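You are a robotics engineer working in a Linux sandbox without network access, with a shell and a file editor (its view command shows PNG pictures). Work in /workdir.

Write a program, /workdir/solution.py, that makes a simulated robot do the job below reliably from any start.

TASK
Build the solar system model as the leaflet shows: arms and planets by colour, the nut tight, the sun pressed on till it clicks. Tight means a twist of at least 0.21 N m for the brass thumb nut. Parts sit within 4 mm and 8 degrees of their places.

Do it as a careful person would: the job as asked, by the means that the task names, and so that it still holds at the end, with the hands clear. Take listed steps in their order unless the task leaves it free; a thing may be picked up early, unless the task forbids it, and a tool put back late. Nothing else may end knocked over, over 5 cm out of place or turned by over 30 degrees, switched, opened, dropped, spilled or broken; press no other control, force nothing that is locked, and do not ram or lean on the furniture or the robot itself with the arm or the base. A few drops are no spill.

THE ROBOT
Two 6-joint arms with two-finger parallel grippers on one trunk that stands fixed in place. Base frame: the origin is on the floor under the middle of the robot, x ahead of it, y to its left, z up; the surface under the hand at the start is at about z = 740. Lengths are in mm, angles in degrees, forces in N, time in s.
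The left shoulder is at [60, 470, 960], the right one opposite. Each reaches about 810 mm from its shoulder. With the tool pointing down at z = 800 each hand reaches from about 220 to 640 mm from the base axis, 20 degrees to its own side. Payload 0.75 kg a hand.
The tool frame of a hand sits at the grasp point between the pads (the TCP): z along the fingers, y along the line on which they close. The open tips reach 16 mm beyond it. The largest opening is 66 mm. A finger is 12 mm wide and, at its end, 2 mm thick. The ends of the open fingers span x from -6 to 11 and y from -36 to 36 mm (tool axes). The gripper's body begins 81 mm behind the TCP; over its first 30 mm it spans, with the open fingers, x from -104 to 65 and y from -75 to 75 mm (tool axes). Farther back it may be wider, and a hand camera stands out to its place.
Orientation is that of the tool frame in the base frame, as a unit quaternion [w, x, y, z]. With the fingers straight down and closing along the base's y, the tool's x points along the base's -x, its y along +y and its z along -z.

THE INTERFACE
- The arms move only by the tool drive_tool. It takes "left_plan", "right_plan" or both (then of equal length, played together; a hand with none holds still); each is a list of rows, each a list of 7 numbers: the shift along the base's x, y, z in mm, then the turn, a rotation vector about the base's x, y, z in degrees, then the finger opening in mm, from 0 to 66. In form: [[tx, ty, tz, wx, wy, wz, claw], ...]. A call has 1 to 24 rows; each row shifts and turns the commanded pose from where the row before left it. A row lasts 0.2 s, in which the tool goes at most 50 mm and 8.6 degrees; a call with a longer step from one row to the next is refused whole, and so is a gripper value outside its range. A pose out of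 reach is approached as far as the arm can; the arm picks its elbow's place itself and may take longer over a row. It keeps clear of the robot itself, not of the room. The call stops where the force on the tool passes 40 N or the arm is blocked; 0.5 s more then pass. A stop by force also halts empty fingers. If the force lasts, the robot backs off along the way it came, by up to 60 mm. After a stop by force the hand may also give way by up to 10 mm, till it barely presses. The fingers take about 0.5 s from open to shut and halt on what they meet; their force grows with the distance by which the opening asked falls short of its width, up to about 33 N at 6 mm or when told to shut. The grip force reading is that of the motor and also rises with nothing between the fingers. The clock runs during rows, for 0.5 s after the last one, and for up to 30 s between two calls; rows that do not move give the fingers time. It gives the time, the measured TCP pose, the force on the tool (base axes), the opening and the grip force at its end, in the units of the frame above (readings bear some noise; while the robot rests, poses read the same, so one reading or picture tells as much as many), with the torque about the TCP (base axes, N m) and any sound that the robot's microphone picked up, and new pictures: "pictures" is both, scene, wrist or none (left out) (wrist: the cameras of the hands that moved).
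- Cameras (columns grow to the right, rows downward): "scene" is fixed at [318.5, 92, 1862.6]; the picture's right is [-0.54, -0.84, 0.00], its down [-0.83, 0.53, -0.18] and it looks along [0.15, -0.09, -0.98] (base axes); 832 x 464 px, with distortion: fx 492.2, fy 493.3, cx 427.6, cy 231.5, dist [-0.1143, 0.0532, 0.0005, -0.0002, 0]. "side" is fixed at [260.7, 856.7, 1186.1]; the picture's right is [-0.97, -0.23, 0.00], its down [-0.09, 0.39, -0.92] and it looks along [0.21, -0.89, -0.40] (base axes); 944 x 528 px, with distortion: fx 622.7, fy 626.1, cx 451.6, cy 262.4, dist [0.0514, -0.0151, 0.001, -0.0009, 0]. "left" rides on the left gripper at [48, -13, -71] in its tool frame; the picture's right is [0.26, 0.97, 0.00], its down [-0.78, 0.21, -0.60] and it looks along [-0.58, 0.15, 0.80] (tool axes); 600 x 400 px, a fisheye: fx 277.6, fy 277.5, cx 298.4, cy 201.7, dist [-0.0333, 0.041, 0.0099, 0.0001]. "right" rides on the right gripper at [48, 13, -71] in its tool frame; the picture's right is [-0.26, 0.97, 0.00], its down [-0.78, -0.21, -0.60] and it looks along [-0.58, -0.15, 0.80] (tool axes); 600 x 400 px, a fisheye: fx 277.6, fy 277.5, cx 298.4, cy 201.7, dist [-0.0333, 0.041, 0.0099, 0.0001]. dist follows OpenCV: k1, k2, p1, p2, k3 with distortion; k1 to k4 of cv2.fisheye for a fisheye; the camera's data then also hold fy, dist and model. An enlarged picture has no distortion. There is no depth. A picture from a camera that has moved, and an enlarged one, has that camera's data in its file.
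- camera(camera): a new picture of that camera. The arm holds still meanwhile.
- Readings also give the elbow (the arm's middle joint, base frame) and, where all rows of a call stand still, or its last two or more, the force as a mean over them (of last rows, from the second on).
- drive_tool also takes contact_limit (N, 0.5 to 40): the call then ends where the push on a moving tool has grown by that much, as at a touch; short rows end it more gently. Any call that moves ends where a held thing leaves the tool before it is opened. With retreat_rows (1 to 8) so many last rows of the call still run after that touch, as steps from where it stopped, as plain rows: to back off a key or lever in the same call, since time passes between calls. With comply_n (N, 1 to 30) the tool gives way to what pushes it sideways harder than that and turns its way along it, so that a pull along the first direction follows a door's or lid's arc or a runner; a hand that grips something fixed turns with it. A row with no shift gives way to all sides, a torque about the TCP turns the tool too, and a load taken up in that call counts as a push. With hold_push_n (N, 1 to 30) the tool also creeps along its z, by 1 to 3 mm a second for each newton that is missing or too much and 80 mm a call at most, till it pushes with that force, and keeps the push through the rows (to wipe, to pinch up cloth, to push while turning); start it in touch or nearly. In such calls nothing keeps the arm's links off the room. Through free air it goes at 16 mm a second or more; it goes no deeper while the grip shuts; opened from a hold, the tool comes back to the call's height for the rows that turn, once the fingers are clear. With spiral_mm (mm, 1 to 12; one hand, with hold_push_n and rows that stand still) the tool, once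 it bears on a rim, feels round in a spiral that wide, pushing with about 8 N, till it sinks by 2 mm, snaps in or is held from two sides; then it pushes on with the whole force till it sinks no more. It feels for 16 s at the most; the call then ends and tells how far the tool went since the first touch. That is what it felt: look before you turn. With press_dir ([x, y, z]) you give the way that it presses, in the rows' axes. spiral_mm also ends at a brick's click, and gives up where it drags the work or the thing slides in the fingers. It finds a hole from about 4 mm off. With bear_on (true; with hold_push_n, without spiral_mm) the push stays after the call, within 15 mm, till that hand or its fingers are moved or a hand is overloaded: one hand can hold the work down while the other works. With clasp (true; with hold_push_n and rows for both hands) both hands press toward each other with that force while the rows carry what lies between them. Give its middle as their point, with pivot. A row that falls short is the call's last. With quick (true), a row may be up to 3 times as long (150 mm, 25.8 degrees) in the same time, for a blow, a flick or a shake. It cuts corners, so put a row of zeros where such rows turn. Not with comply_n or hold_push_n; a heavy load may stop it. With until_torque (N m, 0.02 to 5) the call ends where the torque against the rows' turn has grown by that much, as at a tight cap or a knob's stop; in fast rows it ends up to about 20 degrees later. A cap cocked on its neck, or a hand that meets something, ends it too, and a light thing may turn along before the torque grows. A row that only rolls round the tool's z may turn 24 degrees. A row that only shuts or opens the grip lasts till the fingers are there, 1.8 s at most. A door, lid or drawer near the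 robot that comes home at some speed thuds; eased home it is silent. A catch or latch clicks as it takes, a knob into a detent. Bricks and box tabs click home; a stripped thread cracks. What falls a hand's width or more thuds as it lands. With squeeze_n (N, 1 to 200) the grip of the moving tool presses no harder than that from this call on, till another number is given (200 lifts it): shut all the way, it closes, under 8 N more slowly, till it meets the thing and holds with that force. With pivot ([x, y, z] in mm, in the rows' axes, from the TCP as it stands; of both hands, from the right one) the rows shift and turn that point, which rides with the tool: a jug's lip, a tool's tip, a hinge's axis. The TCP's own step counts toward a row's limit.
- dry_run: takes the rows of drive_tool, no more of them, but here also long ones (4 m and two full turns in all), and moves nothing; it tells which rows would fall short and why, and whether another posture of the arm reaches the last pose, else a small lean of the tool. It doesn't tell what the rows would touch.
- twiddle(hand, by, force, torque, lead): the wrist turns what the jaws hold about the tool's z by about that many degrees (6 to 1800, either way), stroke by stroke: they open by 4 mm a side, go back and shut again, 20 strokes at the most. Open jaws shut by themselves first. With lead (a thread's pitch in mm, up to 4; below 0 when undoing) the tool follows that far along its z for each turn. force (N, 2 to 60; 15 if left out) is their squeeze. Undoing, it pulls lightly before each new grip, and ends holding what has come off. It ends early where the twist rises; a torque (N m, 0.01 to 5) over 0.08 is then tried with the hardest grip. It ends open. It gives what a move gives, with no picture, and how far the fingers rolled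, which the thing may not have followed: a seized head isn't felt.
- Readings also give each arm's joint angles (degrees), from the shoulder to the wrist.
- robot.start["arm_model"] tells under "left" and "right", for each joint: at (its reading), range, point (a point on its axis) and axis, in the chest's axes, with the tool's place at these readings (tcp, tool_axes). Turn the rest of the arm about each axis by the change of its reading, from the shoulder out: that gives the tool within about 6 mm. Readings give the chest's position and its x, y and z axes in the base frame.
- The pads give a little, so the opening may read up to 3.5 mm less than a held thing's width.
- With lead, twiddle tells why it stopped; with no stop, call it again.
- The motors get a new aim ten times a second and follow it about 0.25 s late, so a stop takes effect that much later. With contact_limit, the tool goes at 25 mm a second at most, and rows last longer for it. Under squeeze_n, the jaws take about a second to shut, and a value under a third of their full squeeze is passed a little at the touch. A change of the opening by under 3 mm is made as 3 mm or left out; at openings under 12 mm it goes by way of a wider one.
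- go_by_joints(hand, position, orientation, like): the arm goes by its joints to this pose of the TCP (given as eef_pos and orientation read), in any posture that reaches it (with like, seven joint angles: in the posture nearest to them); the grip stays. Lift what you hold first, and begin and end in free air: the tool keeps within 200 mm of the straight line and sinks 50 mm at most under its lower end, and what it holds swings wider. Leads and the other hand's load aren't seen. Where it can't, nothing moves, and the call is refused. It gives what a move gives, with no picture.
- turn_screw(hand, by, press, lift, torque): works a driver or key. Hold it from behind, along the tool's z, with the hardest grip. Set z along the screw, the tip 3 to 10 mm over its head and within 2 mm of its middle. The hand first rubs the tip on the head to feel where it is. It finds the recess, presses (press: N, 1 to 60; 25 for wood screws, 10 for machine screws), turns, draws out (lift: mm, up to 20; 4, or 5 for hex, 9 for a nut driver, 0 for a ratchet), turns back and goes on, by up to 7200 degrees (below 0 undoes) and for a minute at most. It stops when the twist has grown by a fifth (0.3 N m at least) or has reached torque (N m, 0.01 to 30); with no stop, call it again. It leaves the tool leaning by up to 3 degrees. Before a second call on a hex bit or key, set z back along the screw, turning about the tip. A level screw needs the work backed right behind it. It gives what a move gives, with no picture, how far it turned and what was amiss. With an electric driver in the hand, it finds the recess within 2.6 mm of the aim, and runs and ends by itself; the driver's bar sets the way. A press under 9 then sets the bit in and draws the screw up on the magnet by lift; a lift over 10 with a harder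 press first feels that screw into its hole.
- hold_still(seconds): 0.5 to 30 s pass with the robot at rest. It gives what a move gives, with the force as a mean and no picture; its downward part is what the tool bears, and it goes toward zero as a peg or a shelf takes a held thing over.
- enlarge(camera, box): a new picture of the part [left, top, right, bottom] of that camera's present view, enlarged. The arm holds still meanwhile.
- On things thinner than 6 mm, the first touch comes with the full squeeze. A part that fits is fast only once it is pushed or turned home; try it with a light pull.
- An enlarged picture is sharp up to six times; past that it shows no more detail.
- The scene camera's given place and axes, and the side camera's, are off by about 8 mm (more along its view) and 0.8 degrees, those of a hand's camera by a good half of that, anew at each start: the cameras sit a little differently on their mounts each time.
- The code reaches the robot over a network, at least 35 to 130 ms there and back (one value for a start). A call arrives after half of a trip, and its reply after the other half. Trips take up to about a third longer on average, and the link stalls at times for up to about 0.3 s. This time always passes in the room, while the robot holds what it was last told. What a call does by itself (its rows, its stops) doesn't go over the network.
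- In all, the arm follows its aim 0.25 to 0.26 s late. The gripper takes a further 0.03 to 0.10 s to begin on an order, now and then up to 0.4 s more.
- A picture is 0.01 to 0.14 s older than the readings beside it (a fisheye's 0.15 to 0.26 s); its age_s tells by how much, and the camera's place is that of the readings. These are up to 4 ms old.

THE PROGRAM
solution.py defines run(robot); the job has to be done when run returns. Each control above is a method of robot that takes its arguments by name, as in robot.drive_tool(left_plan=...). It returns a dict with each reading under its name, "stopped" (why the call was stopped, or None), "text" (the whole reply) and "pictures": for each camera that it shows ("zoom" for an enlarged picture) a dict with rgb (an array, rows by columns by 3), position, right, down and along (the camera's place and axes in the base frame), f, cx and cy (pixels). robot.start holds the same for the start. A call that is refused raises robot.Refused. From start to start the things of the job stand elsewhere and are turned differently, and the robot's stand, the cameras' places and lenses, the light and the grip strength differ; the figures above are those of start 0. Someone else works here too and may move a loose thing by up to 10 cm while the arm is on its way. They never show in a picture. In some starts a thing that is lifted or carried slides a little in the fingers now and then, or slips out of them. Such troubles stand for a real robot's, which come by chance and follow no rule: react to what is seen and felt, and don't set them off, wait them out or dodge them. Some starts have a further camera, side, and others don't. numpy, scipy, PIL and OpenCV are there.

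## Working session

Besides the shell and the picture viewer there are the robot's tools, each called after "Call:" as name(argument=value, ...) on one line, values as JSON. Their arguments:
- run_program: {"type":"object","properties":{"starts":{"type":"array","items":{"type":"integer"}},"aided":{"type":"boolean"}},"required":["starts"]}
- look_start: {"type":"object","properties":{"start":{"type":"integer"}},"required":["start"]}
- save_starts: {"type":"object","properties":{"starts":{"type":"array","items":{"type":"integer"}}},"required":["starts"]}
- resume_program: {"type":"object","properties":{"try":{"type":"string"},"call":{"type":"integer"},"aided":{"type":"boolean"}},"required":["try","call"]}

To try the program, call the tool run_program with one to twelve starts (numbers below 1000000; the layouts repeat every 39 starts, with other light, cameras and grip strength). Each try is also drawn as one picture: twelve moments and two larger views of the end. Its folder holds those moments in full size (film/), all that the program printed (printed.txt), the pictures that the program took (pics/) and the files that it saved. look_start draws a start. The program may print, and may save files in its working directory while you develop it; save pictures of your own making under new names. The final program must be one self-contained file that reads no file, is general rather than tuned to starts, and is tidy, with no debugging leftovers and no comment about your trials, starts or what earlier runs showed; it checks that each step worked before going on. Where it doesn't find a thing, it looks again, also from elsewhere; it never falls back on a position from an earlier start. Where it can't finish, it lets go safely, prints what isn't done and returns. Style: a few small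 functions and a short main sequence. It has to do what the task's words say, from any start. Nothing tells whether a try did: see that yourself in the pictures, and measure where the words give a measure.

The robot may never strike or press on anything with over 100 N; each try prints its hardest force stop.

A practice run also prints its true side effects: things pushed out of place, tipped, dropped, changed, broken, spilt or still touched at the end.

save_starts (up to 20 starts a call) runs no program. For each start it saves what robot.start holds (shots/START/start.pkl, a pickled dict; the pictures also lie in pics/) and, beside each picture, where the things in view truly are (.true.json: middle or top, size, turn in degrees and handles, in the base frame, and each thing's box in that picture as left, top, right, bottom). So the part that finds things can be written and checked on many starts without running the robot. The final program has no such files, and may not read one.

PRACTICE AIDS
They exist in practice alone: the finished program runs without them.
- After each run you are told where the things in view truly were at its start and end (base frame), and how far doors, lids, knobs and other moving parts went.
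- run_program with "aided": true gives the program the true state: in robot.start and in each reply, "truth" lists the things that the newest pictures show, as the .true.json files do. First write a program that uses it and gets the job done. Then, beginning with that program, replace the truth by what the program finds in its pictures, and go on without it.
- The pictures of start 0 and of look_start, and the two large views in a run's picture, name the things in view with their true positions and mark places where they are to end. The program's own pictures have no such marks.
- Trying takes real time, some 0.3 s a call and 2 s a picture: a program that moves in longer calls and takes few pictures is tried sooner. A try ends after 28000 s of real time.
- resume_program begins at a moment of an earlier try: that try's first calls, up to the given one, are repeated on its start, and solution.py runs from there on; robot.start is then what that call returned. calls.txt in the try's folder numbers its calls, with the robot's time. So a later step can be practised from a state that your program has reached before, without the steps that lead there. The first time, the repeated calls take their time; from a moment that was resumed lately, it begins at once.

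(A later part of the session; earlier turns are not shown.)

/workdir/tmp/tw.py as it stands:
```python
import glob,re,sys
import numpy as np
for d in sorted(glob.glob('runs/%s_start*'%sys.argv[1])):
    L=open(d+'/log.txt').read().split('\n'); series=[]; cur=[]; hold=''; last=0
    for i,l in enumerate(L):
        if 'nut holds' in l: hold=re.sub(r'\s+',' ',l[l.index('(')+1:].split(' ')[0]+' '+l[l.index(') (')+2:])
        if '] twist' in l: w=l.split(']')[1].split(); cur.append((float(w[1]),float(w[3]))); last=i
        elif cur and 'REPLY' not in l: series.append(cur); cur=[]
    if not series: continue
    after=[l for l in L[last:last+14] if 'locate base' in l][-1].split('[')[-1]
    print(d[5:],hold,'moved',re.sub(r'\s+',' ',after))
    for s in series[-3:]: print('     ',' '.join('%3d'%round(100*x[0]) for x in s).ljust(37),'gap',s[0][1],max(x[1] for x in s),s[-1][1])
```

```bash
cd /workdir && cat src/l_nut.py && python3 tmp/tw.py 047 | cut -c1-260
```

```text
# ---------------------------------------------------------------- the nut and the sun
TIGHT = .26  # N m at the wrist: the twist asked for, and a margin for the friction of the joint and the noise of its reading
STROKES = [(first, length) for length in (275, 190, 110) for first in range(-145, 140 - length, 42)]  # the wrist's rolls, in degrees


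def steadying_hold(hand, avoid):
    """The hold at an arm of the model, as far out as can be, by which a hand keeps the base from turning."""
    bench, found = hand.bench, []
    turns = [rot(lean * Y) @ facing(yaw) for lean in range(-24, 80, 6) for yaw in (0, 180)]
    for arm in bench.arms():
        points = [arm.tip - [back, 0, BAR / 2] for back in (1, 12, 35) if arm.tip[0] - back > 28]
        choices = [Grasp(pose(point - R @ [2, 0, 11], R), point, 12, 300 / (SOCKET_RING + point[0])) for point in points for R in turns]
        found += holds(hand, choices, arm.T[None], 0., Room(bench.solids(arm) + bench.walls() + bench.snags + avoid), (8, 5), lambda grasp: TABLE + 15)
    return cheapest(found)


def swept(hand, T, first, length):
    """Solids that cover a hand at the nut while its wrist rolls through a stroke."""
    rolls = np.arange(first - 10, first + length + 25, 25) - hand.side * hand.solve(T)[5]
    bracket = box([-119, -38, -153], [-42, 38, -81], 'black')
    body = [rod(95, -225, -60, 'black'), rod(65, -60, 16, 'black'), *(bracket.moved(turn(roll * Z)) for roll in rolls)]
    return hand.solids(T, OPEN)[-2:] + placed(body, T)


def nut_holds(bench):
    """One hand's hold round the nut, the other hand's hold that steadies the base, and the stroke that the two leave free."""
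    nut, best, least = bench.parts['nut'], None, np.inf
    for hand in bench.hands:
        hold = hold_from_above(hand, nut, (9 + nut.offset(nut.goal)[2]) * Z, 3 * Z, 46, 0)
        for first, length in STROKES:
            if hold.cost + 700 / length + 4 < least:
                steady = steadying_hold(hand.other, swept(hand, hold.T @ hold.grasp.G, first, length))
                cost = hold.cost + 700 / length + min(steady.cost, 30)
                best, least = ((hold, steady, (first, length)), cost) if cost < least else (best, least)
    if best is None:
        raise Trouble('no hand gets at the nut')
    note('nut holds', least, brief(best[0]), brief(best[1]), best[2])
    return best


def wind_back(hand, nut, first):
    """Opens the fingers round the nut and rolls them back to where a stroke begins."""
    middle = at(nut.goal, 18.5 * Z)
    hand.set_opening(52)
    hand.line_to(pose(middle, hand.T[:3, :3]), within=5, tries=2, point=0 * Z, mm=8)
    hand.roll(first - hand.side * hand.joints()[5], 23)
    hand.line_to(pose(middle, axes(-Z, hand.T[:3, 0])), within=1.5, tries=4, point=0 * Z, mm=8)


def grip(hand, least, most, what):
    """Shuts the fingers on something whose width lies between two values."""
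    hand.set_opening(0)
    note('grip', what, hand.T[:3, 3] - hand.bench.parts['nut'].goal[:3, 3], angle(hand.T[:3, 2], -Z), hand.reads('finger_gap'))
    if not least < hand.reads('finger_gap') < most:
        raise Trouble(f'the {hand.name} hand missed the {what}')


def pull_tight(hand):
    """Turns the nut by small steps until the pads slip on it, which shows as the hand wandering off. Returns the greatest twist."""
    start, twists = hand.T[:2, 3], [0.]
    while len(twists) < 10 and norm(hand.T[:2, 3] - start) < 3:
        hand.roll(2, 1.5, rest=2)
        twists.append(hand.twist())
        note('twist', hand.twist(), hand.joints()[5], hand.reads('finger_gap'), hand.T[:2, 3] - start)
    hand.roll(-2, 1.5)
    return max(twists)


def screw_down(hand, nut, first, length):
    """Runs the nut down its thread, stroke by stroke, and pulls it as tight as the grip allows."""
    twists = []
    for _ in range(12 + 4500 // length):
        wind_back(hand, nut, first)
        grip(hand, 25, 32, 'nut')
        if twists and twists[-1] > TIGHT / 2:
            twists.append(pull_tight(hand))
        else:
            twists = [TIGHT] * bool(hand.roll(length, 6, until_torque=.12)['stopped'])
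        note('stroke', hand.joints()[5], hand.twist(), hand.T[:3, 3] - nut.goal[:3, 3], angle(hand.T[:3, 2], -Z), hand.reads('finger_gap'))
        if len(twists) > 3 and max(twists[1:]) > TIGHT:
            return
    raise Trouble('the nut does not get tight')


def tighten(bench):
    """Tightens the nut, with the other hand holding the base if it can, and sees that the nut is down on the disc."""
    nut = bench.parts['nut']
    hold, steady, (first, length) = nut_holds(bench)
    park(steady.hand)
    approach(hold)
    wind_back(hold.hand, nut, first)
    helpers = [steady] * (steady.T is not None)
    for each in helpers:
        approach(each)
        grip(each.hand, 8, 15, 'arm')
    screw_down(hold.hand, nut, first, length)
    for each in [hold] + helpers:
        each.hand.set_opening(each.opening)
    for each in helpers + [hold]:
        withdraw(each.hand)
    park(steady.hand)
    if seen_rise(bench, nut) > 2:
        raise Trouble('the nut has stuck above the disc')
    nut.fast = True


def seen_rise(bench, part):
    """How high over its seat a part that is on the post is seen to stand."""
    locate_base(bench)
    hand, views = bench.free_hand(part.centre), []
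    for _ in range(2):
        views.append(look(hand, part, views))
    on, views = sight_support(bench, part, views)
    T, score, _ = sight_seated(views, part, on)
    note('seen rise', part.name, score, gap_between(on @ part.seat, T))
    if score < .08:
        raise Trouble(f'the {part.name} is not to be seen on the post')
    part.put(part.on.T @ inv(on) @ T, part.on)
    return part.rise(part.goal)


def click_sun(bench):
    """Presses the sun until it clicks, unless it did so as it was put on, and sees that it is down all the way."""
    sun = bench.parts['sun']
    clicked, bench.clicked = bench.clicked or press(bench, sun, (8, 14, 20, 26, 30)), False
    if seen_rise(bench, sun) > 2 + 2 * clicked:
        raise Trouble('the sun does not click home')
    sun.fast = True
047_start131 left (right c3.5 p[94. 0. 5.] w12 z[-0.6 0. -0.8] lean36 o28) (-145, 275) moved -0.9 5.9 0. 0. 0. -1.3]
       26  38  37   9   6   9  13  18  24   gap 28.5 28.5 27.7
      -13  -8   4   5  12  15               gap 26.9 26.9 25.7
       -2  14  -1  11  11                   gap 27.7 27.7 26.5
047_start35 right (left c2.8 p[126. 0. 5.] w12 z[-0.3 0. -1. ] lean17 o28) (-145, 275) moved  3.3 -2.8 0. 0. 0. -4.3]
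       21  24  31  31  32  33  13  22  20   gap 28.9 29.0 28.3
       27  36  35  35  45  46  44  42  37   gap 28.5 28.9 28.9
        9   8  23  31  39  36  41  39  38   gap 28.3 28.3 28.3
047_start37 right (left c2.2 p[142. 0. 5.] w12 z[-0.2 0. -1. ] lean11 o28) (-145, 275) moved -3.7 -4. 0. 0. 0. -4.6]
       21  30  31  30  25  41  41  44  41   gap 28.1 28.3 28.3
       14  20  30  26  35  39  40  10       gap 28.3 28.3 27.6
       12  18  27  37  37  29  30           gap 27.6 27.6 27.0
047_start38 right (left c3.6 p[94. 0. 5.] w12 z[-0.6 0. -0.8] lean36 o28) (-145, 275) moved -0.9 -2. 0. 0. 0. -1.5]
       22  18  13  13   4  10  19  20  29   gap 28.8 28.8 28.2
       13  23  19  -1   4   7  15  13  10   gap 29.1 29.1 28.2
       26  25  27  23   3  12   9  12  18   gap 28.8 29.1 28.2
047_start48 right (left c2.6 p[126. 0. 5.] w12 z[-0.4 0. -0.9] lean23 o28) (-145, 275) moved -1.9 -1.7 0. 0. 0. -5.4]
       25  24  22  27  27  26  25  29  28   gap 28.8 28.8 28.8
       11  19  27  29  30  27  27  31  32   gap 28.2 28.2 28.1
       10  15  14  20  22  28  31  28  33   gap 28.6 28.6 28.1
047_start68 right (left c2.6 p[142. 0. 5.] w12 z[-0.3 0. -1. ] lean18 o28) (-145, 275) moved  1.6 -8.9 0. 0. 0. -3.8]
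       -5   8   0   7  12  19  26           gap 27.0 27.0 25.8
        4   0  -6  -2   6  13   2  16       gap 27.0 27.0 24.8
       16  17   4  16  12  12  16           gap 28.1 28.1 26.9
047_start72 right (left c4.9 p[66. 0. 5.] w12 z[-0.7 0. -0.7] lean48 o28) (-145, 275) moved  0. -0.1 0. 0. 0. -0. ]
       18  25  28  33  33  41  43  43  40   gap 28.1 28.5 28.5
       15   6   6   4  12  22  20  30  37   gap 28.9 28.9 28.5
       -3  -2   8  13  18  12  17  25  15   gap 28.5 28.5 28.1
047_start73 right (left c2.3 p[142. 0. 5.] w12 z[-0.2 0. -1. ] lean12 o28) (-145, 275) moved -0.2 -3. 0. 0. 0. -2.6]
       11  22  19  23  31  30  36  36  44   gap 28.1 28.1 28.1
        6   9  23  24  23  31  35  35  35   gap 28.5 28.5 28.1
        8  23  25  24  26  34  35  27  36   gap 28.5 28.5 28.1
047_start78 right (left c2.9 p[126. 0. 5.] w12 z[-0.4 0. -0.9] lean24 o28) (-145, 275) moved  4.9 -4.9 0. 0. 0. -0.3]
        5  14  13  16  18  23  21  27  25   gap 28.2 28.2 28.2
       11  16  23  16   4   3  14  16  25   gap 28.9 28.9 28.2
       19  28  24  27  18  15  10   9  13   gap 28.9 28.9 28.6
047_start94 right (left cinf p[40. 0. 5.] w12 z[ 0.4 0. -0.9] lean-1 oNone) (-145, 275) moved  -0.4 0.6 0. 0. 0. -14.4]
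        5   4  14  12  17  20  21  19  17   gap 28.6 28.6 28.3
       18  21  21  14  18   6  12  11  16   gap 29.1 29.1 28.3
       17  31  22  21  23  19  19   6   8   gap 29.1 29.1 28.3
047_start98 right (left c4.9 p[66. 0. 5.] w12 z[-0.7 0. -0.7] lean48 o28) (-145, 275) moved  1. -3.1 0. 0. 0. -0.2]
       13  14  14  20  15  37  37  35  35   gap 28.1 28.1 28.1
        5   8   7  14  24  29  28  29  28   gap 28.5 28.5 28.1
       14  12  -7   7  13   4  25  20  21   gap 28.9 28.9 28.1
```

```bash
cd /workdir && ls runs/047_start94 | grep -v '^v[0-9]' | head -30; cat src/f_hand.py
```

```text
calls.txt
film
film.png
log.txt
pics
printed.txt
solution.py
state_clamp_disc.pkl
state_clamp_disc_picked.pkl
state_earth.pkl
state_earth_arm.pkl
state_earth_arm_picked.pkl
state_earth_picked.pkl
state_jupiter.pkl
state_jupiter_arm.pkl
state_jupiter_arm_picked.pkl
state_jupiter_picked.pkl
state_located.pkl
state_mars.pkl
state_mars_arm.pkl
state_mars_arm_picked.pkl
state_mars_picked.pkl
state_mercury.pkl
state_mercury_arm.pkl
state_mercury_arm_picked.pkl
state_mercury_picked.pkl
state_neptune.pkl
state_neptune_arm.pkl
state_neptune_arm_picked.pkl
state_neptune_picked.pkl


# ---------------------------------------------------------------- the hands
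OPEN = 66.
STILL = np.zeros(6)
MOUNT = {hand: pose([48, 12.8 * s, -70.9], axes([-.58, -.155 * s, .8], [-.259 * s, .966, 0])) for hand, s in SIDE.items()}
FLAW_SPREAD = np.array([[20, 20, 3, .4, .4, 4], [1.5, 1.5, 1.5, .3, 3, .3], [1.5, 1.5, 1.5, .3, 3, .3], [1.5, 1.5, 1.5, .3, .3, 4],
                        [.7, .7, .7, .2, 4, .2], [.5, .5, .3, .2, .2, 4], [8, 8, 8, .6, .6, .6]]).ravel()
TREMOR = np.array([.05, .15, .2, .12, .22, .15])  # degrees by which each joint misses when it moves
STIFFNESS = np.array([43, 265, 227, 10.4, 37, 10.4])  # N m per radian
SUBSETS = np.array([[i >> j & 1 for j in range(6)] for i in range(1, 64)], bool)
FINGER = np.array([(-73, -25, 19, 5, 28), (-48, -33, 27, 4, 28), (16, -2.5, 8, 0, 2)])  # z, x from and to, y from and to


def friction(q):
    """Degrees by which friction lets each joint trail its aim; the shoulder's grows with the reach of the arm that it bears."""
    reach = [UPPER, FORE] @ np.sin(np.radians(q[1] + np.array([ELBOW_SET, q[2]])))
    return np.array([.17, .2 + max(reach, 200) / 670, .34, .19, .27, .19])


def finger_points(levels, across):
    """Points round the outline of one shut finger at each level along it."""
    ends = [[np.interp(z, FINGER[:, 0], column) for column in FINGER.T] for z in levels]
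    return np.array([(x, y, z) for z, x0, x1, y0, y1 in ends for x in np.linspace(x0, x1, across) for y in (y0, y1)])


def body_solids(side):
    """The gripper's rail, its housing, the camera, the bracket opposite and the wrist."""
    return [box([-22, -75, -98], [24, 75, -73], 'black'), box([-42, -22, -135], [30, 22, -87], 'black'),
            box([24, 13 * side - 11, -94], [63, 13 * side + 11, -72], 'black'), box([-104, -23, -138], [-42, 23, -96], 'black'),
            box([-40, -40, -225], [40, 40, -135], 'black')]


def lattice(solid):
    """Points about 14 mm apart on the faces of a box."""
    grid = np.stack(np.meshgrid(*[np.linspace(-1, 1, int(h / 7) + 2) for h in solid.half]), -1).reshape(-1, 3)
    return at(solid.T, grid[np.abs(grid).max(1) == 1] * solid.half)


class Trouble(Exception):
    """A step did not work as it should."""


class Hopeless(Exception):
    """The job cannot be finished."""


class Hand:
    """One arm with its gripper and camera. Poses are true ones: the readings corrected by the flaws found in calibration."""

    def __init__(self, bench, name):
        self.bench, self.name, self.side = bench, name, SIDE[name]
        self.opening, self.held, self.cast, self.sightings, self.failures = OPEN, None, None, [], []
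        self.body, self.slack = body_solids(self.side), np.zeros(6)
        self.fingers = [Hull(finger_points(FINGER[:, 0], 2) * [1, s, 1], 'black') for s in (-1, 1)]
        finger, body = finger_points(24 - np.geomspace(8, 97, 14), 5), np.vstack([lattice(s) for s in self.body])
        self.points = np.vstack([finger, finger * [1, -1, 1], body])
        self.travel = np.repeat([.5 * Y, -.5 * Y, 0 * Y], [len(finger), len(finger), len(body)], 0)
        self.radii = np.r_[np.tile(.04 * (16 - finger[:, 2]), 2), np.full(len(body), 5.), np.full(12, 45.)]
        self.set_flaws(np.zeros(42))

    def set_flaws(self, flaws):
        self.flaws = flaws
        *self.joint_flaws, camera = (pose(f[:3], rot(f[3:])) for f in flaws.reshape(7, 6))
        self.mount = MOUNT[self.name] @ camera
        self.zeros = flaws[[5, 10, 16, 23, 28, 35]] * [self.side, 1, 1, self.side, 1, self.side]

    @property
    def other(self):
        return next(hand for hand in self.bench.hands if hand is not self)

    def reads(self, what):
        return self.bench.readings[self.name + '_' + what]

    def joints(self):
        return np.delete(self.reads('joint angles'), 2)

    def told(self):
        return pose(self.reads('eef_pos'), Rotation.from_quat(np.roll(self.reads('orientation'), -1)).as_matrix())

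    def true_at(self, q):
        return links(self.name, q, self.joint_flaws)[-1]

    def error_at(self, q):
        return self.true_at(q) @ inv(forward(self.name, q))

    @property
    def T(self):
        return self.error_at(self.joints()) @ self.told()

    def solve(self, T):
        """The joint readings at which the tool is at these poses."""
        return inverse(self.name, pose(-self.flaws[:3]) @ T) - self.zeros

    def bones(self, T, q):
        """The shoulder, the elbow and the wrist."""
        swing, lift = self.side * (q[0] + self.zeros[0]), np.radians(q[1] + self.zeros[1] + ELBOW_SET)
        top = shoulder(self.name) + self.flaws[:3]
        return top, top + UPPER * (np.sin(lift) * heading(swing) + np.cos(lift) * Z), at(T, -HAND * Z)

    def skin(self, T, q, opening):
        """Points and radii of balls that cover the gripper and the arm."""
        top, elbow, wrist = self.bones(T, q)
        arm = [np.linspace(top, elbow, 7)[2:], np.linspace(elbow, wrist, 8)[1:]]
        return np.vstack([at(T, self.points + opening * self.travel), *arm]), self.radii

    def gripper(self, T, opening):
        fingers = [finger.moved(T @ pose(s * opening / 2 * Y)) for finger, s in zip(self.fingers, (-1, 1))]
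        return fingers + placed(self.body, T)

    def solids(self, T=None, opening=None):
        """The gripper and the arm as solids, at a tool pose or where they are now."""
        T, opening = (self.T, self.reads('finger_gap')) if T is None else (T, opening)
        bones = self.bones(T, self.solve(T))
        return self.gripper(T, opening) + [box([-38, -38, -20], [38, 38, norm(b - a)], 'black', pose(a, axes(b - a, Z + .01 * X)))
                                           for a, b in zip(bones, bones[1:])]

    def drive(self, steps, **options):
        rows = [[*map(float, step), float(self.opening)] for step in steps]
        for i in range(0, len(rows), 24):
            reply = self.bench.call('drive_tool', **{self.name + '_plan': rows[i:i + 24]}, **options)
            if reply['stopped']:
                self.slack = np.zeros(6)
                break
        self.check_grip()
        return reply

    def roll(self, degrees, rate, rest=0, **options):
        """Turns the tool about its own axis, clockwise as seen from the wrist, by so many degrees a row."""
        n = int(abs(degrees) / rate) + 1
        self.slack = np.zeros(6)
        return self.drive([np.r_[0, 0, 0, self.told()[:3, 2] * degrees / n]] * n + [STILL] * rest, **options)

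    def twist(self):
        """The torque with which the tool turns clockwise."""
        return -self.told()[:3, 2] @ self.reads('ft_torque')

    def check_grip(self):
        part = self.held
        if part and self.reads('finger_gap') < part.grasp.width * .65 - 1.5:
            self.held = None
            part.put(pose((TABLE + 20 - part.centre[2]) * Z) @ part.T)
            raise Trouble(f'the {part.name} slipped out of the {self.name} hand')

    def set_opening(self, opening, **options):
        self.opening = float(np.clip(opening, 0, OPEN))
        self.drive([STILL] * 3, **options)

    def swing(self, stations, mm=40., rest=0, **options):
        """Moves the aim through these joint readings one after the other, by at most so many mm a row.
        Each joint's friction band is taken up first, so that all joints set off together."""
        start = q = self.joints()
        way, slack, band = [q], self.slack, friction(stations[-1])
        for goal in stations:
            fine = [forward(self.name, x) for x in np.linspace(q, goal, 7)]
            moves = np.array([gap_between(a, b) for a, b in zip(fine, fine[1:])])
            n = int(6 * max(np.linalg.norm(moves[:, :3], axis=1).max() / mm, np.linalg.norm(moves[:, 3:], axis=1).max() / 7.3)) + 1
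            way, q = way + list(np.linspace(q, goal, n + 1)[1:]), goal
        trails = band * np.sign(np.diff(way, axis=0).round(4))
        aims = [start, start + trails[0] - slack, *(way[1:] + trails - slack)]
        aims = aims[:2] + [x for a, b in zip(aims[1:], aims[2:]) for x in np.linspace(a, b, 2 + self.too_far(a, b))[1:]]
        tools = [forward(self.name, aim) for aim in aims]
        reply = self.drive([gap_between(a, b) for a, b in zip(tools, tools[1:])] + [STILL] * rest, **options)
        if not reply['stopped']:
            self.slack = np.clip(trails[-1] + (q - self.joints()) * (np.abs(q - start).max() < 6) / 4, -band, band)
        return reply

    def too_far(self, a, b):
        step = gap_between(forward(self.name, a), forward(self.name, b))
        return norm(step[:3]) > 49 or norm(step[3:]) > 8.5

    def jacobian(self, point):
        """How a point that rides with the tool shifts, and how the tool turns, for a degree of each joint."""
        frames = np.array(links(self.name, self.joints(), self.joint_flaws)[:6])
        spins = np.einsum('nij,nj->ni', frames[:, :3, :3], [self.side * Z, Y, Y, self.side * Z, Y, self.side * Z])
        return np.vstack([np.radians(np.cross(spins, point - frames[:, :3, 3])).T, spins.T])

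    def miss(self, T, point=12 * Z):
        """How far a point of the tool is from where it is with the tool at T, and how far the tool is turned from there."""
        return gap_between(self.T @ pose(point), T @ pose(point))

    def along(self, way, **options):
        """Moves the tool through true poses."""
        stations = self.solve(np.array([self.T, *way]))
        spare = np.minimum(stations - Q_LOW, Q_HIGH - stations)
        if (spare[-1] < np.minimum(spare[0], 0) - 3).any():
            raise Trouble(f'a place is out of the {self.name} hand\'s reach')
        return self.swing(stations[1:] - stations[0] + self.joints(), **options)

    def line_to(self, T, within=2., tries=3, point=12 * Z, weights=(1, 1, 1, .7, .7, .7), **options):
        """Goes straight to T, then corrects what is left with those joints whose move gains more than their tremor loses.
        It gives up when something holds the hand back. Returns the weighted miss."""
        for _ in range(tries):
            miss = self.miss(T, point)
            if norm(miss * weights) < within:
                break
            if norm(miss[:3]) > 8 or norm(miss[3:]) > 4:
                step, n = gap_between(self.T, T), int(norm(miss) / 25) + 1
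                reply = self.along([nudge(self.T, step * (i + 1) / n) for i in range(n)], **options)
            else:
                J = np.array(weights)[:, None] * self.jacobian(at(self.T, point))
                moves = [subset * np.linalg.lstsq(J * subset, miss * weights, rcond=None)[0] for subset in SUBSETS]
                best = min(moves, key=lambda move: norm(J @ move - miss * weights) ** 2 + norm(J * TREMOR * (move != 0)) ** 2)
                reply = self.swing([self.joints() + best], **options)
            if reply['stopped'] or 4 < .8 * norm(miss[:3]) < self.miss(T, point)[:3] @ unit(miss[:3]):
                break
        return norm(self.miss(T, point) * weights)

    def lean(self, force, point=12 * Z, **options):
        """Adds to the aim what makes the soft joints press with this force at a point of the tool."""
        torques = np.degrees(self.jacobian(at(self.T, point))[:3]).T @ force / 1000
        return self.swing([self.joints() + np.degrees(torques / STIFFNESS)], **options)

    def push(self, force, seconds, **options):
        """Goes straight down until it presses with this force."""
        here, below = (forward(self.name, q)[:3, 3] for q in self.solve(np.array([self.T, pose(-15 * Z) @ self.T])))
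        self.drive([STILL] * int(5 * seconds), hold_push_n=force, press_dir=unit(below - here).tolist(), **options)
        self.slack = np.zeros(6)

    def picture(self, target, radius):
        """An enlarged view of what lies within a radius of a point."""
        p = at(inv(self.T @ self.mount), target)
        middle = np.clip(np.array([298, 201]) + 277 * np.radians(angle(p, Z)) * unit(p[:2]), 0, [599, 399])
        half = max(277 * np.arctan(radius / norm(p)), 34)
        frame = np.clip([middle - half, middle + half], 0, [599, 399]).astype(int)
        view = View(self.bench.call('enlarge', camera=self.name, box=frame.ravel().tolist())['pictures']['zoom'], self.cast)
        view.joints = self.joints()
        view.T, view.hiders = self.camera_at(view), self.solids()[:2] + self.other.solids()
        return view

    def camera_at(self, view):
        return self.error_at(view.joints) @ view.told @ inv(MOUNT[self.name]) @ self.mount

    def find_flaws(self):
        """Finds the flaws of the joints and of the camera's mount that explain all sightings of the base."""
        def misfit(flaws):
            self.set_flaws(flaws)
            return np.concatenate([weight @ gap_between(T, self.camera_at(view) @ seen)
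                                   for view, seen, T, weight in self.sightings] + [flaws / FLAW_SPREAD])
        flaws = self.flaws
        for i in range(4):
            r = misfit(flaws)
            if i < 2:
                J = np.array([(misfit(flaws + d) - r) / .01 for d in .01 * np.eye(42)]).T
            w = 1 / (1 + (r / 3) ** 2 * (i > 0))
            flaws = flaws - np.linalg.solve((J.T * w) @ J, (J.T * w) @ r)
        self.set_flaws(flaws)


def facing(yaw, lean=0., way=0.):
    """Tool axes with the fingers down and the camera toward the bearing yaw; the hand leans toward the bearing way."""
    return rot(lean * heading(way + 90)) @ axes(-Z, heading(yaw))


def random_axes(n, lean):
    """Random tool axes with the fingers within so many degrees of straight down."""
    tilts = Rotation.from_rotvec(lean * RANDOM.random((n, 1)) ** .6 * unit(RANDOM.normal(size=(n, 3)) * [1, 1, 0]), degrees=True)
    return tilts.as_matrix() @ axes(-Z, RANDOM.normal(size=(n, 3)))
```

```bash
cd /workdir && for s in 94 68; do echo == $s; grep -nE 'nut holds|stroke|grip nut|grip arm|twist' runs/047_start$s/log.txt | cut -c1-130 | tail -60; done
```

```text
== 94
631:[2966 c915 t2067] nut holds 33.05 (right c0.5 p[ 0.  0. 17.] w44 z[ 0.  0. -1.] lean0 o46) (left cinf p[40.  0.  5.] w12 z[ 0.
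633:[2993 c929 t2102] grip nut [ 0.3  0.3 18. ] 1.87 28.80
634:[3016 c931 t2114] stroke 128.40 0.05 [ 0.7  0.2 16.7] 3.85 29.10
635:[3025 c938 t2124] grip nut [-0.2 -0.3 19.4] 0.11 28.80
636:[3051 c940 t2137] stroke 130.30 0.07 [ 0.8 -2.4 19.1] 2.72 28.80
637:[3059 c945 t2145] grip nut [ 1.2 -1.8 18.2] 0.38 28.30
638:[3088 c947 t2158] stroke 131.50 0.05 [ 0.2 -1.  16.7] 1.19 28.30
639:[3098 c954 t2168] grip nut [ 1.2 -1.2 22.3] 1.11 28.30
640:[3127 c956 t2180] stroke 130.10 0.11 [-1.8 -0.4 23.2] 4.21 28.60
641:[3136 c963 t2190] grip nut [ 2.2 -0.3 19.7] 0.34 28.30
642:[3164 c965 t2203] stroke 130.00 0.05 [-0.1  6.7 19.1] 2.14 28.30
643:[3175 c971 t2213] grip nut [-0.3  1.7 25.9] 0.95 28.80
644:[3206 c973 t2225] stroke 128.90 0.06 [-0.5 -3.6 26.9] 3.28 28.30
645:[3218 c982 t2237] grip nut [ 2.2 -1.1 21.1] 0.44 28.30
646:[3254 c984 t2250] stroke 129.80 0.06 [-0.7  4.  21.5] 3.66 28.30
647:[3264 c991 t2259] grip nut [-0.2  0.2 18.3] 0.22 28.30
648:[3301 c993 t2272] stroke 129.20 0.21 [ 0.2  0.8 18.4] 3.04 28.30
649:[3312 c1000 t2282] grip nut [ 0.7  0.  19.1] 0.37 28.30
651:[3315 c1001 t2283] stroke -139.20 -0.19 [ 0.6  0.  19. ] 0.44 28.30
652:[3323 c1004 t2287] grip nut [ 0.2  0.  19.2] 0.41 28.80
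653:[3328 c1005 t2288] twist 0.05 -144.80 28.60 [ 0.2 -0. ]
654:[3332 c1006 t2290] twist 0.04 -142.80 28.30 [ 0.6 -0. ]
655:[3337 c1007 t2291] twist 0.14 -140.90 28.30 [ 0.2 -0.1]
656:[3342 c1008 t2292] twist 0.12 -138.90 28.30 [ 0.2 -0.1]
657:[3346 c1009 t2294] twist 0.17 -137.50 28.30 [ 0.4 -0. ]
658:[3351 c1010 t2295] twist 0.20 -135.30 28.30 [ 0.1 -0.1]
659:[3356 c1011 t2296] twist 0.21 -133.30 28.30 [ 0.2 -0. ]
660:[3361 c1012 t2298] twist 0.19 -131.30 28.30 [ 0.2 -0.1]
661:[3367 c1013 t2299] twist 0.17 -129.40 28.30 [ 0.1 -0.1]
662:[3371 c1014 t2300] stroke -129.30 -0.05 [ 0.3 -0.1 19.2] 0.63 28.30
663:[3380 c1017 t2305] grip nut [ 0.5  0.2 19.3] 0.41 29.10
664:[3384 c1018 t2306] twist 0.18 -145.20 29.10 [-0. -0.]
665:[3389 c1019 t2307] twist 0.21 -143.00 29.10 [ 0.4 -0. ]
666:[3394 c1020 t2309] twist 0.21 -141.10 29.10 [ 0.2 -0.1]
667:[3398 c1021 t2310] twist 0.14 -138.90 29.10 [ 0.5 -0.1]
668:[3406 c1022 t2312] twist 0.18 -136.70 28.80 [-0.  -0.2]
669:[3411 c1023 t2313] twist 0.06 -134.20 28.60 [ 0.6 -0.2]
670:[3416 c1024 t2314] twist 0.12 -132.60 28.30 [ 0.6 -0.3]
671:[3420 c1025 t2316] twist 0.11 -130.30 28.30 [ 0.6 -0.3]
672:[3426 c1026 t2317] twist 0.16 -128.60 28.30 [ 0.3 -0.3]
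673:[3430 c1027 t2318] stroke -128.60 -0.13 [ 0.8 -0.1 19.3] 0.63 28.30
674:[3438 c1030 t2322] grip nut [ 0.5  0.4 19.5] 0.37 29.10
675:[3443 c1031 t2324] twist 0.17 -145.50 29.10 [-0.1  0. ]
676:[3447 c1032 t2325] twist 0.31 -143.80 29.10 [-0.  0.]
677:[3453 c1033 t2326] twist 0.22 -141.50 29.10 [-0.4 -0.1]
678:[3457 c1034 t2328] twist 0.21 -139.60 29.10 [-0.4 -0.1]
679:[3462 c1035 t2329] twist 0.23 -137.30 29.10 [-0. -0.]
680:[3467 c1036 t2330] twist 0.19 -135.10 29.10 [-0.4 -0.1]
681:[3472 c1037 t2332] twist 0.19 -133.00 29.10 [-0.2 -0.1]
682:[3476 c1038 t2333] twist 0.06 -130.20 28.60 [ 0.3 -0.2]
683:[3481 c1039 t2335] twist 0.08 -128.40 28.30 [ 0.8 -0.4]
684:[3484 c1040 t2336] stroke -128.60 -0.18 [ 1.3  0.  19.6] 0.51 28.30
== 68
589:[3080 c951 t2080] grip nut [ 3.2 -5.4 16.8] 0.36 28.40
590:[3108 c953 t2092] stroke 131.50 0.09 [ 0.2 -1.3 14.2] 1.42 28.20
591:[3132 c962 t2105] grip nut [ 5.  -3.6 18.2] 1.01 28.20
592:[3161 c964 t2116] stroke 129.70 0.08 [ 3.5  2.8 17.3] 1.54 28.10
593:[3181 c970 t2124] grip nut [ 0.4 -2.1 16.9] 0.36 28.90
594:[3213 c972 t2135] stroke 131.10 0.11 [ 2.7 -7.2 15.5] 1.22 28.90
595:[3237 c979 t2145] grip nut [ 2.4 -3.2 19.1] 0.64 28.60
597:[3253 c980 t2150] stroke -55.40 -0.08 [ 1.9 -1.6 19.3] 2.77 28.40
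598:[3273 c987 t2159] grip nut [ 2.2 -3.1 17.8] 2.27 28.60
599:[3277 c988 t2160] twist 0.11 -144.90 28.60 [ 0.1 -0. ]
600:[3281 c989 t2161] twist 0.16 -142.70 28.60 [0. 0.]
601:[3284 c990 t2163] twist 0.12 -140.60 28.60 [0.1 0.2]
602:[3288 c991 t2164] twist 0.12 -139.00 28.60 [0.1 0.2]
603:[3292 c992 t2165] twist 0.07 -136.80 28.60 [0.1 0.2]
604:[3296 c993 t2167] twist 0.07 -134.70 28.60 [0.  0.3]
605:[3301 c994 t2168] twist 0.06 -132.80 28.60 [0.  0.4]
606:[3305 c995 t2170] twist 0.08 -130.60 28.60 [0.  0.3]
607:[3308 c996 t2171] twist 0.12 -128.90 28.60 [0.  0.4]
608:[3311 c997 t2172] stroke -129.50 -0.07 [ 2.4 -2.7 17.7] 2.01 28.60
609:[3329 c1004 t2180] grip nut [ 1.7 -2.9 18. ] 2.72 28.70
610:[3333 c1005 t2181] twist 0.07 -143.50 28.70 [0.1 0.1]
611:[3337 c1006 t2182] twist 0.11 -141.70 28.70 [0.1 0.2]
612:[3340 c1007 t2184] twist 0.06 -139.60 28.70 [0.  0.3]
613:[3344 c1008 t2185] twist 0.11 -137.40 28.70 [0.1 0.5]
614:[3348 c1009 t2186] twist 0.10 -135.50 28.70 [-0.1  0.6]
615:[3352 c1010 t2188] twist 0.12 -133.70 28.70 [-0.2  0.6]
616:[3357 c1011 t2189] twist 0.11 -131.40 28.70 [-0.2  0.8]
617:[3360 c1012 t2190] twist 0.07 -129.40 28.70 [-0.2  0.9]
618:[3364 c1013 t2192] twist 0.04 -127.40 28.70 [-0.2  1. ]
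619:[3367 c1014 t2193] stroke -128.20 -0.05 [ 1.5 -1.9 17.5] 2.22 28.70
620:[3385 c1021 t2200] grip nut [-0.1 -3.7 12.4] 0.56 28.60
622:[3426 c1023 t2213] stroke 32.50 -0.06 [ 1.3 -7.2 15.3] 5.60 28.40
623:[3461 c1031 t2223] grip nut [ 4.1 -8.  17.9] 0.58 27.50
624:[3465 c1032 t2224] twist -0.05 -142.80 27.00 [ 0.2 -0.5]
625:[3470 c1033 t2226] twist 0.08 -141.00 26.90 [ 0.6 -0.8]
626:[3476 c1034 t2227] twist -0.00 -138.90 26.40 [ 1.1 -1. ]
627:[3480 c1035 t2228] twist 0.07 -137.10 26.20 [ 1.5 -1.1]
628:[3485 c1036 t2230] twist 0.12 -135.40 26.00 [ 1.9 -1.3]
629:[3490 c1037 t2231] twist 0.19 -133.60 25.80 [ 2.1 -1.5]
630:[3495 c1038 t2232] twist 0.26 -131.80 25.80 [ 2.3 -2. ]
631:[3498 c1039 t2233] stroke -132.20 0.02 [  6.6 -10.   17.8] 0.74 25.80
632:[3513 c1043 t2238] grip nut [ 7.2 -8.  18.1] 0.06 27.50
633:[3518 c1044 t2239] twist 0.04 -143.80 27.00 [ 0.2 -0.3]
634:[3523 c1045 t2241] twist -0.00 -142.10 26.90 [ 0.5 -0.4]
635:[3529 c1046 t2242] twist -0.06 -139.60 26.20 [ 0.9 -0.6]
636:[3534 c1047 t2243] twist -0.02 -137.90 25.80 [ 1.3 -0.8]
637:[3540 c1048 t2245] twist 0.06 -136.00 25.70 [ 1.8 -1.2]
638:[3545 c1049 t2246] twist 0.13 -134.30 25.30 [ 2.  -1.4]
639:[3550 c1050 t2247] twist 0.02 -131.90 25.00 [ 2.4 -1.7]
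640:[3555 c1051 t2249] twist 0.16 -130.60 24.80 [ 2.6 -1.9]
641:[3558 c1052 t2250] stroke -130.70 -0.05 [ 9.8 -9.9 18.3] 0.56 24.80
642:[3570 c1055 t2253] grip nut [ 5.7 -7.5 18.4] 0.43 28.10
643:[3575 c1056 t2255] twist 0.16 -144.40 28.10 [ 0.1 -0. ]
644:[3580 c1057 t2256] twist 0.17 -142.40 28.10 [ 0.2 -0.2]
645:[3585 c1058 t2257] twist 0.04 -139.20 27.70 [ 0.8 -0.7]
646:[3590 c1059 t2259] twist 0.16 -137.70 27.50 [ 1.4 -0.7]
647:[3595 c1060 t2260] twist 0.12 -135.60 27.40 [ 1.9 -0.9]
648:[3602 c1061 t2262] twist 0.12 -133.40 27.00 [ 2.4 -1.3]
649:[3608 c1062 t2263] twist 0.16 -131.70 26.90 [ 2.7 -1.5]
650:[3612 c1063 t2264] stroke -132.50 0.05 [ 8.8 -8.8 17.8] 0.71 26.50
```

```bash
cd /workdir && ls runs/047_start68 | grep -v '^v[0-9]' | grep -v state_; tail -5 runs/047_start68/printed.txt | cut -c1-300; grep -nE 'nut holds|stroke|grip nut|grip arm|stopp|STOP' runs/047_start68/log.txt | cut -c1-200 | head -40; cat tmp/tw.py; grep -n -i 'nut' src/e_parts.py | cut -c1-220
```

```text
calls.txt
film
film.png
log.txt
pics
printed.txt
solution.py
swings.pkl
The model is built.
193:[816 c258 t634] REPLY drive_tool stopped in row 4 (right hand): the force on the tool passed its limit at 40 N (the readings are from after the stop); the commanded pose is now the measured one st
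577:[2833 c883 t1935] nut holds 5.80 (right c0.6 p[ 0.  0. 16.] w44 z[ 0.  0. -1.] lean0 o46) (left c2.6 p[142.   0.   5.] w12 z[-0.3  0.  -1. ] lean18 o28) (-145, 275)
580:[2867 c908 t1982] grip arm [-135.2  117.1  -18. ] 18.13 10.90
581:[2883 c916 t1990] grip nut [ 0.7 -0.4 19.8] 1.63 28.60
582:[2908 c918 t2001] stroke 128.30 0.06 [ 0.7 -0.7 20.4] 4.33 28.20
583:[2926 c925 t2011] grip nut [ 0.4 -1.7 18.6] 0.16 28.20
584:[2954 c927 t2023] stroke 131.20 0.07 [ 0.3 -2.2 17.8] 1.92 28.10
585:[2974 c934 t2034] grip nut [ 2.9 -1.9 21.5] 0.61 28.10
586:[2999 c936 t2045] stroke 129.40 0.09 [ 2.2  0.4 21. ] 2.49 28.20
587:[3018 c943 t2055] grip nut [-3.8 -3.  13.3] 0.67 26.70
588:[3063 c945 t2070] stroke 130.00 0.12 [  0.3 -13.2  11.3] 4.32 26.20
589:[3080 c951 t2080] grip nut [ 3.2 -5.4 16.8] 0.36 28.40
590:[3108 c953 t2092] stroke 131.50 0.09 [ 0.2 -1.3 14.2] 1.42 28.20
591:[3132 c962 t2105] grip nut [ 5.  -3.6 18.2] 1.01 28.20
592:[3161 c964 t2116] stroke 129.70 0.08 [ 3.5  2.8 17.3] 1.54 28.10
593:[3181 c970 t2124] grip nut [ 0.4 -2.1 16.9] 0.36 28.90
594:[3213 c972 t2135] stroke 131.10 0.11 [ 2.7 -7.2 15.5] 1.22 28.90
595:[3237 c979 t2145] grip nut [ 2.4 -3.2 19.1] 0.64 28.60
596:[3253 c980 t2150] REPLY drive_tool stopped in row 16 (right hand): the torque grew by the amount asked; the commanded pose is now the measured one stopped in row 16 (right hand): the torque grew b
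597:[3253 c980 t2150] stroke -55.40 -0.08 [ 1.9 -1.6 19.3] 2.77 28.40
598:[3273 c987 t2159] grip nut [ 2.2 -3.1 17.8] 2.27 28.60
608:[3311 c997 t2172] stroke -129.50 -0.07 [ 2.4 -2.7 17.7] 2.01 28.60
609:[3329 c1004 t2180] grip nut [ 1.7 -2.9 18. ] 2.72 28.70
619:[3367 c1014 t2193] stroke -128.20 -0.05 [ 1.5 -1.9 17.5] 2.22 28.70
620:[3385 c1021 t2200] grip nut [-0.1 -3.7 12.4] 0.56 28.60
621:[3426 c1023 t2213] REPLY drive_tool stopped in row 7 (right hand): the torque grew by the amount asked; the commanded pose is now the measured one stopped in row 7 (right hand): the torque grew by
622:[3426 c1023 t2213] stroke 32.50 -0.06 [ 1.3 -7.2 15.3] 5.60 28.40
623:[3461 c1031 t2223] grip nut [ 4.1 -8.  17.9] 0.58 27.50
631:[3498 c1039 t2233] stroke -132.20 0.02 [  6.6 -10.   17.8] 0.74 25.80
632:[3513 c1043 t2238] grip nut [ 7.2 -8.  18.1] 0.06 27.50
641:[3558 c1052 t2250] stroke -130.70 -0.05 [ 9.8 -9.9 18.3] 0.56 24.80
642:[3570 c1055 t2253] grip nut [ 5.7 -7.5 18.4] 0.43 28.10
650:[3612 c1063 t2264] stroke -132.50 0.05 [ 8.8 -8.8 17.8] 0.71 26.50
668:[3701 c1095 t2341] REPLY drive_tool stopped in row 1 (right hand): the held thing left the tool; the commanded pose is now the measured one stopped in row 1 (right hand): the held thing left the t
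import glob,re,sys
import numpy as np
for d in sorted(glob.glob('runs/%s_start*'%sys.argv[1])):
    L=open(d+'/log.txt').read().split('\n'); series=[]; cur=[]; hold=''; last=0
    for i,l in enumerate(L):
        if 'nut holds' in l: hold=re.sub(r'\s+',' ',l[l.index('(')+1:].split(' ')[0]+' '+l[l.index(') (')+2:])
        if '] twist' in l: w=l.split(']')[1].split(); cur.append((float(w[1]),float(w[3]))); last=i
        elif cur and 'REPLY' not in l: series.append(cur); cur=[]
    if not series: continue
    after=[l for l in L[last:last+14] if 'locate base' in l][-1].split('[')[-1]
    print(d[5:],hold,'moved',re.sub(r'\s+',' ',after))
    for s in series[-3:]: print('     ',' '.join('%3d'%round(100*x[0]) for x in s).ljust(37),'gap',s[0][1],max(x[1] for x in s),s[-1][1])
5:HUB_TOP, POST_TOP, SOCKET_RING, BAR, PEG, PIN, BOSS, NUT = 40., 108., 31., 10., 15., 14., 22., 14.
6:PROUD = {'nut': 7.5, 'sun': 1.}  # how far over their seats these parts stay until they are screwed or pressed down
30:        for hole in solids[-1:] * (kind in ('ring', 'nut')):
133:              Part('nut', 'nut', [rod(14.7, 4, NUT, 'brass'), rod(8.7, 0, 4, 'brass'), rod(4.1, NUT, NUT + .05, 'unknown')],
```

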